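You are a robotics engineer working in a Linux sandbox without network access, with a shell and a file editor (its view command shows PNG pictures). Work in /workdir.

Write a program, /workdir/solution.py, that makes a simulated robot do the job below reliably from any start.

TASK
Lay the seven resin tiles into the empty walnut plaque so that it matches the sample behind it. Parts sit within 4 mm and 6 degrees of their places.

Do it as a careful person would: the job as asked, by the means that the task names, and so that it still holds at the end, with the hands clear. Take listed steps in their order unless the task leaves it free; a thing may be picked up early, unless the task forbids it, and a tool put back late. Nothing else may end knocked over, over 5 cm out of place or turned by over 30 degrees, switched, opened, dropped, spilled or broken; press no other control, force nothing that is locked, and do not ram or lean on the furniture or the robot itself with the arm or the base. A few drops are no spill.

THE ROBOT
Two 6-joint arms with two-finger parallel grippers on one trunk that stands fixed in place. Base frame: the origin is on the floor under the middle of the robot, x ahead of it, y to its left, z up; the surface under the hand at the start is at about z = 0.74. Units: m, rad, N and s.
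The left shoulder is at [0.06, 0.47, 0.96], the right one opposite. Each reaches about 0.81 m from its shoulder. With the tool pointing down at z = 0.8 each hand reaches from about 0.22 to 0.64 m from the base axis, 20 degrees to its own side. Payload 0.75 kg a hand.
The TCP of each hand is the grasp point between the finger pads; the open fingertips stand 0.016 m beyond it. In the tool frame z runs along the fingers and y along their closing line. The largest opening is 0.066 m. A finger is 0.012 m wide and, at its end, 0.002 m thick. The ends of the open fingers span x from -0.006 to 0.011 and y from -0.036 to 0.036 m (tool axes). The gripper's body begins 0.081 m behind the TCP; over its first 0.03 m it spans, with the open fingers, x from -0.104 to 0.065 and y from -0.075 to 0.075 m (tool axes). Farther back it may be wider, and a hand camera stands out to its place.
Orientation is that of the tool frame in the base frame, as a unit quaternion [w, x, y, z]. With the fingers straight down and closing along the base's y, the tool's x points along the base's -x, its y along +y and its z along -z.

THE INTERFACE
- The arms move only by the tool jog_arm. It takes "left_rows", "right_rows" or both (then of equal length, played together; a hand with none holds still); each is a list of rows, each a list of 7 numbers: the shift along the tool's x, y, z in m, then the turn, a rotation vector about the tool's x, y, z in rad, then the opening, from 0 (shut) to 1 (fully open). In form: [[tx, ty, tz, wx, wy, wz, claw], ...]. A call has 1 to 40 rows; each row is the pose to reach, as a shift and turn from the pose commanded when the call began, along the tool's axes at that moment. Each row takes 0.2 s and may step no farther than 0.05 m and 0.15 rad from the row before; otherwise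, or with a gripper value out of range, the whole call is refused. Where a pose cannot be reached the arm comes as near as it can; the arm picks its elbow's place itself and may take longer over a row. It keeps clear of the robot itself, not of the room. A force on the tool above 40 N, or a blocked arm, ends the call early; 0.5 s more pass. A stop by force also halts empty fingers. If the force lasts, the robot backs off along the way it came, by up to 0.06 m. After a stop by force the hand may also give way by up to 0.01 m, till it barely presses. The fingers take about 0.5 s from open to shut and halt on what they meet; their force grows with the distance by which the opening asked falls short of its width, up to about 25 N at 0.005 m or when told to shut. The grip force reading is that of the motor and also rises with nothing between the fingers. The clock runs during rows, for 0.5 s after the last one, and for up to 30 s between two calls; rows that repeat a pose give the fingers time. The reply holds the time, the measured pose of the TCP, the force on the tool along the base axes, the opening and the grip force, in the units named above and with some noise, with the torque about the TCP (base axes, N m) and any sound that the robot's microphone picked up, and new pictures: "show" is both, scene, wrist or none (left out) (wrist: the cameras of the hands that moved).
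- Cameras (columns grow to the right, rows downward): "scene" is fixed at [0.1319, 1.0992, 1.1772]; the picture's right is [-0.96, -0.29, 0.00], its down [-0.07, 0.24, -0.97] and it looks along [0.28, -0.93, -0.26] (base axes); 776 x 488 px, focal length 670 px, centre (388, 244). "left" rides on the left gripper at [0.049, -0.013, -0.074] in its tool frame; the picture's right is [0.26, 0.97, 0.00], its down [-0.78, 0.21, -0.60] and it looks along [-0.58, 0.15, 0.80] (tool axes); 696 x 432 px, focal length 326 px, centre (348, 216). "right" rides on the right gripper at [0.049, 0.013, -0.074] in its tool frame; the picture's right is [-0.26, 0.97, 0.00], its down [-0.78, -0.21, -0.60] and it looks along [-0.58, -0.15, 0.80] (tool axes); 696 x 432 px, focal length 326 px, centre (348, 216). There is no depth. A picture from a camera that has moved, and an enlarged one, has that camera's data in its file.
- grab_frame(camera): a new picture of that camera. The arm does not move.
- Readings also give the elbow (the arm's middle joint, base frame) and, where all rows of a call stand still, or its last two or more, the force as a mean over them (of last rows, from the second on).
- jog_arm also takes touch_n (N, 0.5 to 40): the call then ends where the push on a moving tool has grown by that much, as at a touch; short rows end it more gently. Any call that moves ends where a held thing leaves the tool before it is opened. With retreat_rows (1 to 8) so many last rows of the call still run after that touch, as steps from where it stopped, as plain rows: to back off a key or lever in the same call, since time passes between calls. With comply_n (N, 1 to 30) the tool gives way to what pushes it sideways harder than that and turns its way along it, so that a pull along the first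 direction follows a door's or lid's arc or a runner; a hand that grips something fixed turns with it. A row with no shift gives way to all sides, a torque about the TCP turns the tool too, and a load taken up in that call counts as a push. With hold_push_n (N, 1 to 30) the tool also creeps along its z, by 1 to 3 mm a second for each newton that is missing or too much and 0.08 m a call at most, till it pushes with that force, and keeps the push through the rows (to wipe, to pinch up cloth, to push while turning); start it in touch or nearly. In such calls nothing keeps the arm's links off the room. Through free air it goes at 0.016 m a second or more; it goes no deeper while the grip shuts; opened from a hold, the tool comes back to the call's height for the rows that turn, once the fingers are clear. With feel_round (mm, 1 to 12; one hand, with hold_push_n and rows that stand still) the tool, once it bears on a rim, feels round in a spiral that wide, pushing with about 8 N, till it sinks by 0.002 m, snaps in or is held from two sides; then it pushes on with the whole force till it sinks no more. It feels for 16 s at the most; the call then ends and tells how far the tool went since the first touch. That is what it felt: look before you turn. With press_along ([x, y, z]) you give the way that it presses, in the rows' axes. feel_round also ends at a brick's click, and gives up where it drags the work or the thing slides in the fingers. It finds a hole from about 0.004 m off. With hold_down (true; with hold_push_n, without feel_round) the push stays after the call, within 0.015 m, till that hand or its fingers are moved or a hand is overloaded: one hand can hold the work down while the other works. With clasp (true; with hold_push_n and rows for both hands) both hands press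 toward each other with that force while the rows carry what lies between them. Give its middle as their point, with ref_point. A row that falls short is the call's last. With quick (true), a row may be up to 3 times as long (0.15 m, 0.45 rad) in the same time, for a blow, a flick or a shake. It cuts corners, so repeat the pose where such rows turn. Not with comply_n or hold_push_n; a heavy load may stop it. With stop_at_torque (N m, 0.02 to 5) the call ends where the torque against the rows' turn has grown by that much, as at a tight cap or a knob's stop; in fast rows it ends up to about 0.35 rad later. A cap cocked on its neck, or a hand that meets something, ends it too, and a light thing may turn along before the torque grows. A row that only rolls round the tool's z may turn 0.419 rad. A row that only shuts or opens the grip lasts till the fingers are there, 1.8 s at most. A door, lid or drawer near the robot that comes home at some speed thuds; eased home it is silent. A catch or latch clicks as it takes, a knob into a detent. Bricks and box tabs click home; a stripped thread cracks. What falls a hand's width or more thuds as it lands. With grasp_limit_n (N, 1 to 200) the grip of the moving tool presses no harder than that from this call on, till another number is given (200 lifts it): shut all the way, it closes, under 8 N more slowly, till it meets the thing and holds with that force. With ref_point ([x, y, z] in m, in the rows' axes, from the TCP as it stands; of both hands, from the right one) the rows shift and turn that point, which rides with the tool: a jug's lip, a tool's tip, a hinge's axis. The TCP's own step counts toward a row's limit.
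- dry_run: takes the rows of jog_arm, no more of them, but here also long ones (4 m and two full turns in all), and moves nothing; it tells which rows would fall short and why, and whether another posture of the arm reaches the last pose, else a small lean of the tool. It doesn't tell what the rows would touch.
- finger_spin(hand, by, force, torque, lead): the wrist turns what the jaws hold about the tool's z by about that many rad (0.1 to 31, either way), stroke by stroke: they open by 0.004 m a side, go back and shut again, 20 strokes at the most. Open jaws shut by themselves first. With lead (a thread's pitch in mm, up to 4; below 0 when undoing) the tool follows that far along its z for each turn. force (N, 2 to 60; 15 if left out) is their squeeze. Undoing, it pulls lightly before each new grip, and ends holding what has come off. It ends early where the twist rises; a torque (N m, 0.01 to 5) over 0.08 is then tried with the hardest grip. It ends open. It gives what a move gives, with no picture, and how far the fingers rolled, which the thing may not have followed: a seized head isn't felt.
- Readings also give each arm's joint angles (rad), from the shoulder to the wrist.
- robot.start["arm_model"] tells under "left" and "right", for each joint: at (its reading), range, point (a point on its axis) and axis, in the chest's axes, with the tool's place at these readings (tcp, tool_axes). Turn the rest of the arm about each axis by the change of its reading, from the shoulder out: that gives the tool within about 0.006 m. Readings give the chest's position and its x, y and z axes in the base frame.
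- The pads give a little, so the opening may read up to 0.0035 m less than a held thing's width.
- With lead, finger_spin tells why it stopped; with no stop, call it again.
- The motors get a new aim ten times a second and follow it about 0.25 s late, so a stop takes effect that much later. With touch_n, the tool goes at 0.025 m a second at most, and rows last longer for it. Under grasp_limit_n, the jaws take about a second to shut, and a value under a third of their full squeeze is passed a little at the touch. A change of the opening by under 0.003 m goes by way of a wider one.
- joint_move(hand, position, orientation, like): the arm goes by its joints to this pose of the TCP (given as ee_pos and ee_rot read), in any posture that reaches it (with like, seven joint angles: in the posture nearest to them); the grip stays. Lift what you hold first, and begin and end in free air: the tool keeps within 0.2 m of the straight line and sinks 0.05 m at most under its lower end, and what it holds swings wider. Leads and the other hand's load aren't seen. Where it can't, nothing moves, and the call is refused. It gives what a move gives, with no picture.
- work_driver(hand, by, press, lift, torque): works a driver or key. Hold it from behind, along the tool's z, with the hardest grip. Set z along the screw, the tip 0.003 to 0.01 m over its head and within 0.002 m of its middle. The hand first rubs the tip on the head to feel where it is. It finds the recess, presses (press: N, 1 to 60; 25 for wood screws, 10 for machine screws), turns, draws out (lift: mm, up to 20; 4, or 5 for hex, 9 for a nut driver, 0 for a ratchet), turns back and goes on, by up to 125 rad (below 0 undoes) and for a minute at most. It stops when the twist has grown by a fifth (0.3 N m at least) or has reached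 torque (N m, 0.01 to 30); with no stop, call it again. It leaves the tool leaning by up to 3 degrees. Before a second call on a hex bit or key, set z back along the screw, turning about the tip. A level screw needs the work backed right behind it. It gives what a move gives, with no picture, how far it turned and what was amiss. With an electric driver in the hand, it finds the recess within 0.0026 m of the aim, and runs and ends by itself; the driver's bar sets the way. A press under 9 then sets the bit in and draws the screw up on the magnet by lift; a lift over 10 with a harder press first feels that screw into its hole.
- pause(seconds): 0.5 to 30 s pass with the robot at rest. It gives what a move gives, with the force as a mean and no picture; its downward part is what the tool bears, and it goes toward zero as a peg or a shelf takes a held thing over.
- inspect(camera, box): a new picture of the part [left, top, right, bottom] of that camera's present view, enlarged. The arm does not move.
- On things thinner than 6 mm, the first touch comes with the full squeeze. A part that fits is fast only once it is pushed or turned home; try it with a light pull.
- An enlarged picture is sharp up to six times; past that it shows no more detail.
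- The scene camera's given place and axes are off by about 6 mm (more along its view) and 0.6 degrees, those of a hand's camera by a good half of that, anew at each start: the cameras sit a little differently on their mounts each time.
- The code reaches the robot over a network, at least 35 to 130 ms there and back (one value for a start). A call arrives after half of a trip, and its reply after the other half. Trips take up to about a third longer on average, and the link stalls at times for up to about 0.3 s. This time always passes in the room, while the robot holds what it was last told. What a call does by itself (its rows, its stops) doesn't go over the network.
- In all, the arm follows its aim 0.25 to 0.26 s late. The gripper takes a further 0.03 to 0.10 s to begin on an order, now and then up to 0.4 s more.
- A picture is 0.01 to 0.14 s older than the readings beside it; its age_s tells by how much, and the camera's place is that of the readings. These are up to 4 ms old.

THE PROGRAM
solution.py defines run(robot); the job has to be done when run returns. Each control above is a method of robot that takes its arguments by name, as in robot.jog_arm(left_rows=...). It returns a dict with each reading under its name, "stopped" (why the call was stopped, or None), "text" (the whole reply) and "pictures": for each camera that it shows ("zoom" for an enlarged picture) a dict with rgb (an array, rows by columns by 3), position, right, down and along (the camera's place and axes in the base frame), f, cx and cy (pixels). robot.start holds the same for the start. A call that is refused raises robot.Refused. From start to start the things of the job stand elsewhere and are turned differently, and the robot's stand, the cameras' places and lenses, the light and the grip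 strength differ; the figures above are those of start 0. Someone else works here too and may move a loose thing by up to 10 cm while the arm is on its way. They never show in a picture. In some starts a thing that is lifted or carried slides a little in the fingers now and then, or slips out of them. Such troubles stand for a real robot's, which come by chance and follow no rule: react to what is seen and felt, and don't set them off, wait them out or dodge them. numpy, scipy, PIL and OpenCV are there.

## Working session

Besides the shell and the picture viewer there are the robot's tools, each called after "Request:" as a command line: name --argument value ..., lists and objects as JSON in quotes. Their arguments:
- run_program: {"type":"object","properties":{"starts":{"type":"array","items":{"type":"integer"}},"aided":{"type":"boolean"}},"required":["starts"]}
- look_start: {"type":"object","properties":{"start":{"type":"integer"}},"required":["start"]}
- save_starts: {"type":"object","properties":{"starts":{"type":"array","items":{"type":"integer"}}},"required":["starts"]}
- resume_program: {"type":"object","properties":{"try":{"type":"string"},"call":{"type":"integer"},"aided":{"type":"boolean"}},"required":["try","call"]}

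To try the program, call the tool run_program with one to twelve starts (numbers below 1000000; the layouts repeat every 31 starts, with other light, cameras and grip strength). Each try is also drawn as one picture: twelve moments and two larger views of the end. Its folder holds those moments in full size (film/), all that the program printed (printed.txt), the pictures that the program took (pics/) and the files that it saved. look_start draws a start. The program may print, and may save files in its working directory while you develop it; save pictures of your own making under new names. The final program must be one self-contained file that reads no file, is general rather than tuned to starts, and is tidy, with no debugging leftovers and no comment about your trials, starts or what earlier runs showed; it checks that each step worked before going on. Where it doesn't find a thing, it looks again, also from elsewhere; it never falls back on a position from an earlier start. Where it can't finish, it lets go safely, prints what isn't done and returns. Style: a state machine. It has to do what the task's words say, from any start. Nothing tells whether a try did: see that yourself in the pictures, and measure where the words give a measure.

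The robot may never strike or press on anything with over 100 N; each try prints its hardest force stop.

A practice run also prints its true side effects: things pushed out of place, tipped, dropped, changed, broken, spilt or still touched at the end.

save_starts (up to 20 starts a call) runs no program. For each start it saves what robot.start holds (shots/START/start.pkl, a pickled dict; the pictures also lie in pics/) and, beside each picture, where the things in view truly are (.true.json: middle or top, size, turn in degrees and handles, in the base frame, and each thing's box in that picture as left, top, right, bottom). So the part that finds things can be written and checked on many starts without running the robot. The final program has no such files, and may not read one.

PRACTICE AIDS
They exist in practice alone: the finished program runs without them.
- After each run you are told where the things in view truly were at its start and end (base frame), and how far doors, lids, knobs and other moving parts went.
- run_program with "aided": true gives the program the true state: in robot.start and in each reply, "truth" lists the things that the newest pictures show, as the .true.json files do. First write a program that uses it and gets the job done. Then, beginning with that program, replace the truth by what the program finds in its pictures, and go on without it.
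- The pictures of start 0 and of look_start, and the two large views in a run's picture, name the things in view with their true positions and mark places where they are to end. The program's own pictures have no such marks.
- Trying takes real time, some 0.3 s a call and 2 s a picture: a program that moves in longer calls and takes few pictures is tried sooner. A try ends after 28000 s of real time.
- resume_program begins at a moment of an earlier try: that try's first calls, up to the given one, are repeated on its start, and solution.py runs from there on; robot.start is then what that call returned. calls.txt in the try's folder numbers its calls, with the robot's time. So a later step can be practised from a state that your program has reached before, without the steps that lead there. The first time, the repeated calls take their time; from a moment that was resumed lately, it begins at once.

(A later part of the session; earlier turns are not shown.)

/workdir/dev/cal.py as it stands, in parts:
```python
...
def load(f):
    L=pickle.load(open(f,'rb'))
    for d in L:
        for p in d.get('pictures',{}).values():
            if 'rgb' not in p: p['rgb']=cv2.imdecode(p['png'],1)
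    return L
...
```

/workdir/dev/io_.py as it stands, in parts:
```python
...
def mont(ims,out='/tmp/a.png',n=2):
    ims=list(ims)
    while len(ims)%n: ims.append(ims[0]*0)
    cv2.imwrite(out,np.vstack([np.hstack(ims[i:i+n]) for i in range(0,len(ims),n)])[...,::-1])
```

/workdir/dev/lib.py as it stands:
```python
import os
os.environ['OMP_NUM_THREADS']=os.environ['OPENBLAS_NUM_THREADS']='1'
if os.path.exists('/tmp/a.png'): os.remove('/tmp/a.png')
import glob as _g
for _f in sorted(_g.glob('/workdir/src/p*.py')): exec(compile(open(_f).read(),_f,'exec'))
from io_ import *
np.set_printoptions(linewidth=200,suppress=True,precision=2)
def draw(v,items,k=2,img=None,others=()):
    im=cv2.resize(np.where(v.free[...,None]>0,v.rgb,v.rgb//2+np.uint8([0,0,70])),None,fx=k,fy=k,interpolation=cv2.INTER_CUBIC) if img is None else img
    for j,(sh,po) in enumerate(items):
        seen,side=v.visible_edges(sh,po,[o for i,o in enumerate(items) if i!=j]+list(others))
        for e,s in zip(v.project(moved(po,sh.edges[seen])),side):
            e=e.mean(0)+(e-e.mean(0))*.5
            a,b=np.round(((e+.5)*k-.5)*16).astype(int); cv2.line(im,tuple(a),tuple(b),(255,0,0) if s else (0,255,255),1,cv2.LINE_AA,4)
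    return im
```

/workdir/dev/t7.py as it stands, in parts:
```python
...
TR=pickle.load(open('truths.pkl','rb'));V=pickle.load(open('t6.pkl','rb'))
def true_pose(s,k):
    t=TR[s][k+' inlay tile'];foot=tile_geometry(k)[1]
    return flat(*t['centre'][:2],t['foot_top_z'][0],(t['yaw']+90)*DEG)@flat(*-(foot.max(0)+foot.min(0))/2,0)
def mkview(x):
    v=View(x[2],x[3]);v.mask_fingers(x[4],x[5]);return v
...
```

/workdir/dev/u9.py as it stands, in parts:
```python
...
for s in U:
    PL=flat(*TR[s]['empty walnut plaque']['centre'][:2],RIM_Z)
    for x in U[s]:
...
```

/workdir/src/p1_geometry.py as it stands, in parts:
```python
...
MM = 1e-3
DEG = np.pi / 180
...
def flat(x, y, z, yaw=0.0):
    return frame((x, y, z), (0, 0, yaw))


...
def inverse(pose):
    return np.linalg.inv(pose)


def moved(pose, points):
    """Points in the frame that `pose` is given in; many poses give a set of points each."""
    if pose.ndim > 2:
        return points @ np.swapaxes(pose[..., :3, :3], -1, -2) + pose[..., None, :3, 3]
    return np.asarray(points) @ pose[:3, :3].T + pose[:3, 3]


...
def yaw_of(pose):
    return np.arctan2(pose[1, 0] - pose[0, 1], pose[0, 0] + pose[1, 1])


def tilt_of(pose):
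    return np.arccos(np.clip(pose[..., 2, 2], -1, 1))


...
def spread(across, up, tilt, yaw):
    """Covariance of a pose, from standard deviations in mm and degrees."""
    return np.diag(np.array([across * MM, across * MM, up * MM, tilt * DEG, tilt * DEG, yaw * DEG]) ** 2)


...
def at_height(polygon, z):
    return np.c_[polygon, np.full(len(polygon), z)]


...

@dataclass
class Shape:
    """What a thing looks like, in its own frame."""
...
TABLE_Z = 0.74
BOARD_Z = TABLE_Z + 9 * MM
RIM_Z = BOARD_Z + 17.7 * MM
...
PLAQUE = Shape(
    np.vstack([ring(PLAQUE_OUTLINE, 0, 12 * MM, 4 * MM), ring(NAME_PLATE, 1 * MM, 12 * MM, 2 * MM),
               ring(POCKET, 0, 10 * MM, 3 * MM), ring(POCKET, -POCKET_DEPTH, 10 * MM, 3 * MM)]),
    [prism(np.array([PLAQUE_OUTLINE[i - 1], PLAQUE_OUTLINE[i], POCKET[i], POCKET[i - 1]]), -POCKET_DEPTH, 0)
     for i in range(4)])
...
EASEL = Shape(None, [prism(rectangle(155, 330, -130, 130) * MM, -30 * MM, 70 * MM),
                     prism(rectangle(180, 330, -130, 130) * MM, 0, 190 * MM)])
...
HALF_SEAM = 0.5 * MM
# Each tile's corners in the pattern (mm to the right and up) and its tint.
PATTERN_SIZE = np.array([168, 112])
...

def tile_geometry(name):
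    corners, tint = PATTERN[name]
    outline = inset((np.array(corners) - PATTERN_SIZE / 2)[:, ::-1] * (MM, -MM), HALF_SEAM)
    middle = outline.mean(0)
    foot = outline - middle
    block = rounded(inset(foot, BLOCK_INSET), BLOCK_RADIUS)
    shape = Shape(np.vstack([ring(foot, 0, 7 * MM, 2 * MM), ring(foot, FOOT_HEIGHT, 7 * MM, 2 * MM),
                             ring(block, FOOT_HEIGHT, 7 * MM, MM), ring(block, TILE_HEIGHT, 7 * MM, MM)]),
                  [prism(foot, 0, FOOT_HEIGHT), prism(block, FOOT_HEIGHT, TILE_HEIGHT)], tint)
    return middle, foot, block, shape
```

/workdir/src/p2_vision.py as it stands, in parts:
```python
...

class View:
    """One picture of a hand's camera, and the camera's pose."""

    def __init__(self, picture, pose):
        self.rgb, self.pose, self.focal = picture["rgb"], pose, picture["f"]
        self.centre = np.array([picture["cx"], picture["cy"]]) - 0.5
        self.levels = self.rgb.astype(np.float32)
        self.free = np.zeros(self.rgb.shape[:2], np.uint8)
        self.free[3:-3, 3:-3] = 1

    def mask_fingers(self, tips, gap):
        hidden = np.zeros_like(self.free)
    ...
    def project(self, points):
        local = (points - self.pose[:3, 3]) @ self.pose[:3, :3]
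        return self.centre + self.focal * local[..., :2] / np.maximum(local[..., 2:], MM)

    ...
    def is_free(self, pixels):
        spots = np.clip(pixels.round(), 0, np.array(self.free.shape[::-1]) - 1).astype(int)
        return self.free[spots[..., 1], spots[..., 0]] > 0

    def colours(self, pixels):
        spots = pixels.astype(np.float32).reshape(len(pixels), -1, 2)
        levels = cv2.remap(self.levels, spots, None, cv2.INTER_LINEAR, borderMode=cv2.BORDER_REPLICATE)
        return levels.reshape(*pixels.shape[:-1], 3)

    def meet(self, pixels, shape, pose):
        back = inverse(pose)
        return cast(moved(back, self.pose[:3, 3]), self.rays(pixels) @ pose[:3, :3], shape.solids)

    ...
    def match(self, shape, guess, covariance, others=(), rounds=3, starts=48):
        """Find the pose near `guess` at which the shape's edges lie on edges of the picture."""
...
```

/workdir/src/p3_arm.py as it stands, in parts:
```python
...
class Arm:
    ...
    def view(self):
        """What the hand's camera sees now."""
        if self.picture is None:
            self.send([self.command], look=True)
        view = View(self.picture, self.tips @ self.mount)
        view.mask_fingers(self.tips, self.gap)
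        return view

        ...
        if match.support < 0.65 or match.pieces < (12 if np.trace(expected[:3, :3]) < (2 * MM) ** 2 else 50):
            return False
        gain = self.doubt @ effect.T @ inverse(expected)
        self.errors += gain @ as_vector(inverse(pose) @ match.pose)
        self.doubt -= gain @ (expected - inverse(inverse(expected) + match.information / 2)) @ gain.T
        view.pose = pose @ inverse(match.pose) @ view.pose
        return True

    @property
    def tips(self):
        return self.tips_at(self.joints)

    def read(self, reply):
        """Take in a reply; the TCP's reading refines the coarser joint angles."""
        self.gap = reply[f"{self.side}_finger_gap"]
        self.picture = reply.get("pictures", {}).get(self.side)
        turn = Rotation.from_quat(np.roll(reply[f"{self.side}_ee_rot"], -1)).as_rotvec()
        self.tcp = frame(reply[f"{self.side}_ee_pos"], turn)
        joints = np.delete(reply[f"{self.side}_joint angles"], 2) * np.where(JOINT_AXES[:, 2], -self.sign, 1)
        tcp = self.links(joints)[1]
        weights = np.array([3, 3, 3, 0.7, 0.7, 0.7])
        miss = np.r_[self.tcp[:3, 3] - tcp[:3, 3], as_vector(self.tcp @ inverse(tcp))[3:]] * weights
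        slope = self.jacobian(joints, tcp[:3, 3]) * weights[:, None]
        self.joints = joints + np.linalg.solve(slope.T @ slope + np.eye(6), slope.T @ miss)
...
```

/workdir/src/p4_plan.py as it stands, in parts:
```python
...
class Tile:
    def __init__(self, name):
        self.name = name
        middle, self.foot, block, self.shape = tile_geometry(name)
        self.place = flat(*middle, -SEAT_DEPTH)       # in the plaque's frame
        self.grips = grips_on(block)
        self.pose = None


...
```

View /tmp/a.png

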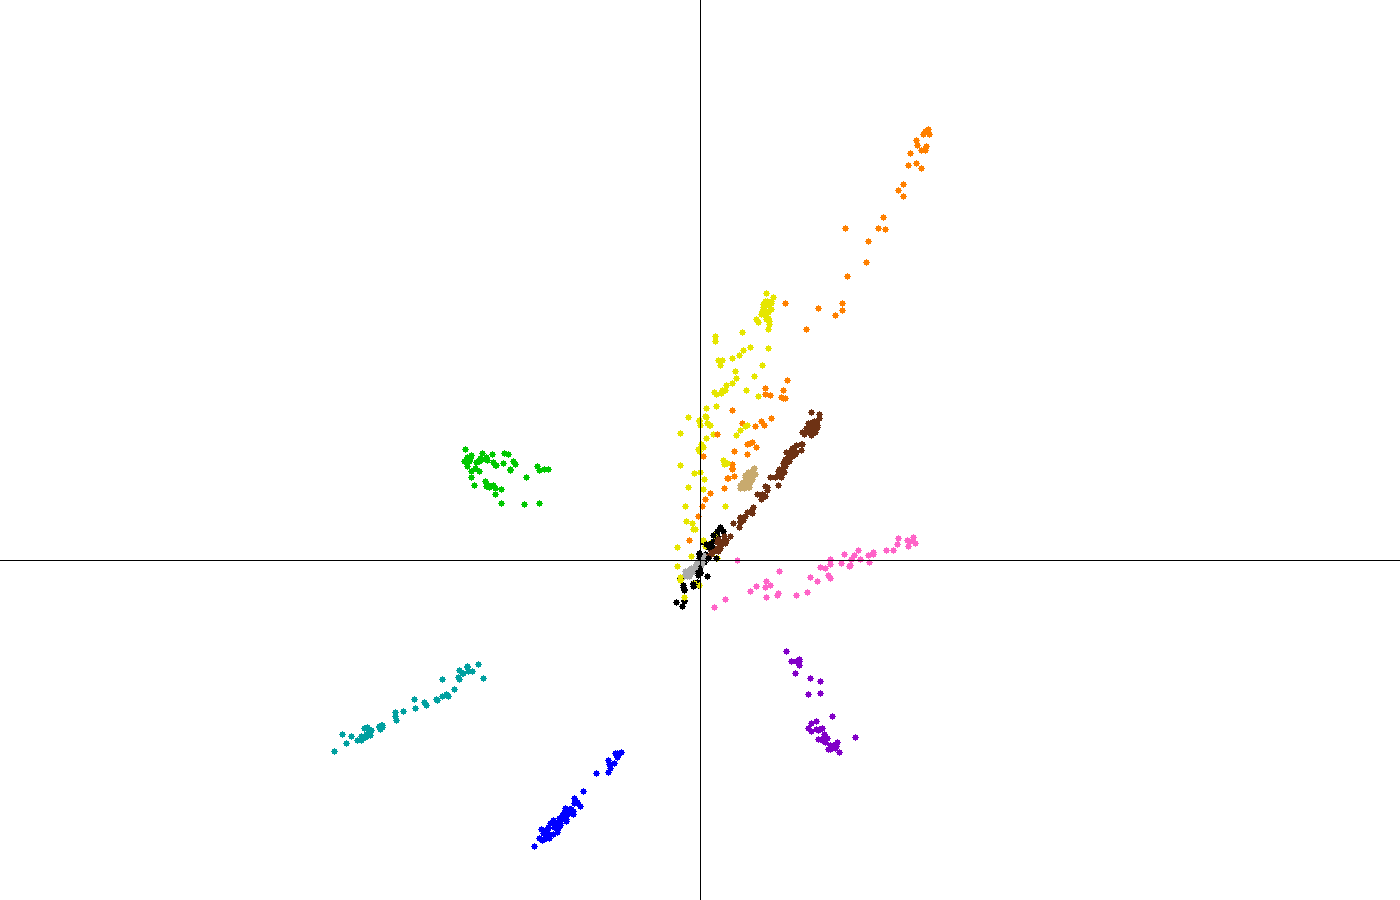

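```bash
cd /workdir && python - <<'E'
p=open('src/p1_geometry.py').read()
a=p.index("# Each tile's corners");b=p.index('def tile_geometry')
p=p[:a]+'''# In the order of laying: corners in the pattern (mm to the right and up), tint, hue in degrees, least saturation.
PATTERN_SIZE = np.array([168, 112])
PATTERN = {
    "blue": ([(0, 0), (58, 0), (58, 44), (0, 66)], (-0.5, -0.5, 1), -115, 0.15),
    "orange": ([(128, 0), (168, 0), (168, 70), (118, 56)], (1, -0.2, -0.8), 66, 0.45),
    "teal": ([(0, 66), (58, 44), (58, 112), (0, 112)], (-1, 0.9, 0.1), -152, 0.15),
    "green": ([(118, 56), (168, 70), (168, 112), (106, 112)], (-0.6, 1, -0.4), 154, 0.12),
    "pink": ([(58, 0), (128, 0), (118, 56), (58, 24)], (0.6, -1, 0.6), -4, 0.12),
    "purple": ([(58, 88), (118, 56), (106, 112), (58, 112)], (0.1, -1, 0.9), -57, 0.15),
    "white": ([(58, 24), (118, 56), (58, 88)], (-0.6, 0, 1), None, 0),
}


'''+p[b:]
p=p.replace("corners, tint = PATTERN[name]","corners, tint = PATTERN[name][:2]")
open('src/p1_geometry.py','w').write(p)

p=open('src/p2_vision.py').read()
p=p.replace('''    def __init__(self, picture, pose):
        self.rgb, self.pose, self.focal = picture["rgb"], pose, picture["f"]
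''','''    def __init__(self, picture, pose, grey=(0, 0, 0)):
        self.rgb, self.pose, self.focal, self.grey = picture["rgb"], pose, picture["f"], np.array(grey)
''')
p=p.replace('''    def meet(self''','''    def chroma(self, pixels):
        """Colours as complex numbers, with the hue as their angle and the saturation as their size."""
        red, green, blue = np.moveaxis(np.log((self.colours(pixels) + 8) / (self.grey + 8)), -1, 0)
        return (red - green) / np.sqrt(2) + 1j * (red + green - 2 * blue) / np.sqrt(6)

    def sees(self, points, others):
        """Whether the points are in the picture, with nothing in front of them."""
        pixels = self.project(points)
        clear = self.is_free(pixels)
        depth = np.linalg.norm(points - self.pose[:3, 3], axis=-1)
        for shape, pose in others:
            clear[clear] = self.meet(pixels[clear], shape, pose)[0] > depth[clear] - 2 * MM
        return clear

    def meet(self''')
open('src/p2_vision.py','w').write(p)

p=open('src/p4_plan.py').read()
p=p.replace('''        self.pose = None
''','''        self.hue, self.saturation = PATTERN[name][2:]
        self.pose = None

    def likeness(self, view, points):
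        """How much the picture looks like this tile at these points, from 0 to 1."""
        pixels = view.project(points)
        chroma = view.chroma(pixels)
        if self.hue is None:
            return np.clip((0.2 - abs(chroma)) / 0.1, 0, 1) * (view.colours(pixels).mean(-1) / 255) ** 2
        near = abs(np.angle(chroma / np.exp(1j * self.hue * DEG))) < 18 * DEG
        return (near & (abs(chroma) > self.saturation)).astype(float)

    def spots(self, view, others):
        """Places on the table where the picture looks more like this tile than it does around them."""
        seen = view.sees(SEARCH_GRID, others) & (np.linalg.norm(SEARCH_GRID - view.pose[:3, 3], axis=2) < 0.45)
        layers = np.dstack([self.likeness(view, SEARCH_GRID) * seen, seen])
        near, wide = (cv2.GaussianBlur(layers, None, blur) for blur in (3, 9))
        score = near[..., 0] - near[..., 1] * wide[..., 0] / (wide[..., 1] + 1e-6)
        peaks = (score == cv2.dilate(score, np.ones((13, 13)))) & (score > 0.06)
        return SEARCH_GRID[peaks][np.argsort(-score[peaks])[:3]]

    def find(self, view, others, heights):
        """The best match of this tile anywhere in the picture, and turned any way."""
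        matches = [view.match(self.shape, flat(*spot[:2], heights(spot), yaw), spread(5, 2, 0.5, 10), others)
                   for spot in self.spots(view, others) for yaw in np.arange(0, 360, 24) * DEG]
        return sorted(matches, key=lambda match: -match.merit)
''')
p=p.replace('''@dataclass
class Grip''','''SEARCH_GRID = np.stack(np.meshgrid(np.arange(0.2, 0.8, 4 * MM), np.arange(-0.75, 0.75, 4 * MM),
                                   BOARD_Z + 8 * MM), -1)[:, :, 0]


@dataclass
class Grip''').replace("* MM\n\n\nSEARCH_GRID","* MM\nSEARCH_GRID")
open('src/p4_plan.py','w').write(p)
p=open('src/p2_vision.py').read()
p=p.replace('''that do


class View''','''that do

    @property
    def merit(self):
        return self.support * self.pieces / (self.pieces + 4)


class View''')
open('src/p2_vision.py','w').write(p)
E
cd dev; cat > u10.py <<'E'
from t7 import *
import time
U=pickle.load(open('u8.pkl','rb'));T=[Tile(k) for k in PATTERN];R={};t0=time.time()
for s in U:
    PL=flat(*TR[s]['empty walnut plaque']['centre'][:2],RIM_Z)
    H=lambda p: BOARD_Z if p[0]>.407 and abs(p[1]-PL[1,3])<.37 else TABLE_Z
    for x in U[s]:
        if x[0] not in('t1','t2'): continue
        v=mkview(x);v.grey=np.median(x[7]['rgb'][60:240,260:440].reshape(-1,3),0)
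        for t in T:
            M=t.find(v,[(PLAQUE,PL),(EASEL,PL)],H);P=true_pose(s,t.name)
            vis=v.sees(moved(P,at_height(t.foot,.005)),[]).mean()
            ok=[np.linalg.norm((m.pose-P)[:2,3])<.012 and abs(yaw_of(inverse(P)@m.pose))<.12 for m in M]
            g=[m for m,o in zip(M,ok) if o];b=[m for m,o in zip(M,ok) if not o]
            R.setdefault(t.name,[]).append((s,x[0]+x[1][0],vis,g[0].merit if g else 0,b[0].merit if b else 0,np.linalg.norm((b[0].pose-P)[:2,3]) if b else 0,np.linalg.norm((g[0].pose-P)[:2,3]) if g else 0))
print(time.time()-t0)
for k in R:
    print(k,' '.join(f'{r[0]}{r[1]}:{r[2]:.1f}/{r[3]*100:.0f}/{r[4]*100:.0f}{"F" if r[5]>.03 else ""}' for r in R[k] if (r[3]<r[4]+.12 or r[3]<.68) and (r[2]==1 or r[4]>.45)))
    a=np.array([r[2:] for r in R[k] if r[2]==1 and r[3]>0]);print('   ',len(a),np.percentile(a[:,1],[0,10,50]),np.percentile(a[:,2],[50,90,100]),np.percentile(a[:,4]*1e3,[50,100]))
E
python u10.py
```

```text
65.13561081886292
blue 2t1r:1.0/65/53 2t2r:0.5/0/49
    12 [0.65 0.68 0.81] [0.56 0.61 0.62] [0.78 1.76]
orange 1t1r:0.0/0/46F 13t2l:0.5/0/70 30t2l:0.5/0/63 30t2r:0.0/0/46F
    12 [0.81 0.85 0.86] [0.58 0.61 0.63] [0.71 1.45]
teal 8t2r:0.5/67/53 13t1r:0.5/73/66 13t2r:0.2/63/54 27t1r:0.8/65/50 27t2r:0.2/0/55 30t2r:0.2/34/55
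    2 [0.74 0.74 0.74] [0.57 0.58 0.58] [1.03 1.03]
green 1t2l:0.2/40/63 2t1l:0.5/73/64 16t1l:0.5/78/67 27t2l:0.2/0/48
    4 [0.73 0.75 0.82] [0.58 0.6  0.6 ] [0.76 1.19]
pink 1t2l:0.8/62/45 3t2l:1.0/63/40 4t2l:0.8/60/47 19t2l:0.8/64/46
    12 [0.63 0.78 0.8 ] [0.49 0.56 0.58] [1.13 2.15]
purple 1t1r:0.8/67/46 3t2r:1.0/68/38 4t1r:0.8/49/46 4t2r:1.0/0/55 7t1r:1.0/67/53 13t1r:1.0/66/35 16t1r:0.8/0/46 16t2r:1.0/63/41
    12 [0.63 0.66 0.7 ] [0.43 0.49 0.53] [1.8  3.79]
white 1t1l:1.0/61/59 1t2l:1.0/87/78 2t1l:0.7/82/73 3t1l:0.7/63/53 3t2l:1.0/82/78 4t1l:1.0/66/59 4t2l:1.0/83/73 7t1l:0.7/80/73 8t2l:1.0/80/70 13t1l:1.0/65/57 13t2l:1.0/80/70 16t1l:1.0/58/58 16t2l:1.0/85/75 19t1l:1.0/62/63 19t2l:1.0/63/63 24t1l:1.0/66/61 24t2l:1.0/84/73 27t1l:1.0/63/59 27t2l:1.0/70/64 30t1l:1.0/62/56 30t2l:1.0/86/76
    21 [0.58 0.62 0.71] [0.64 0.76 0.78] [1.47 4.69]
```

```bash
cd /workdir/dev; cat > u11.py <<'E'
from t7 import *
U=pickle.load(open('u8.pkl','rb'));T={k:Tile(k) for k in PATTERN};ims=[]
for s,tag,k in((1,'t1l','white'),(16,'t1l','white'),(19,'t2l','white'),(16,'t2l','white'),(2,'t1r','blue'),(3,'t2l','pink'),(4,'t2r','purple'),(7,'t1r','purple'),(13,'t1r','purple'),(16,'t2r','purple'),(3,'t2r','purple'),(8,'t2r','purple')):
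    x=[x for x in U[s] if x[0]+x[1][0]==tag][0];v=mkview(x);P=true_pose(s,k);t=T[k]
    m=v.match(t.shape,P,spread(3,3,.5,3));m2=v.match(t.shape,P,spread(3,3,10,3),starts=150)
    print(s,k,m.pieces,round(m.merit,2),round(m2.merit,2),round(tilt_of(m2.pose)/DEG),TR[s][k+' inlay tile']['tilt'])
    if m2.merit>m.merit+.05: m=m2
    c=v.project(m.pose[:3,3]+(0,0,.006))*4;ims.append(cv2.getRectSubPix(draw(v,[(t.shape,m.pose)],4),(370,370),(float(c[0]),float(c[1]))))
mont(ims,n=4)
E
python u11.py
```

```text
1 white 39 0.63 0.68 2 0
16 white 40 0.62 0.67 2 0
19 white 32 0.63 0.64 10 0
16 white 44 0.85 0.85 1 0
2 blue 52 0.63 0.71 2 0
3 pink 34 0.65 0.7 6 0
4 purple 34 0.46 0.75 21 18
7 purple 41 0.69 0.72 3 0
13 purple 49 0.64 0.63 1 0
16 purple 42 0.59 0.73 13 12
3 purple 18 0.61 0.7 17 16
8 purple 40 0.75 0.76 1 0
```

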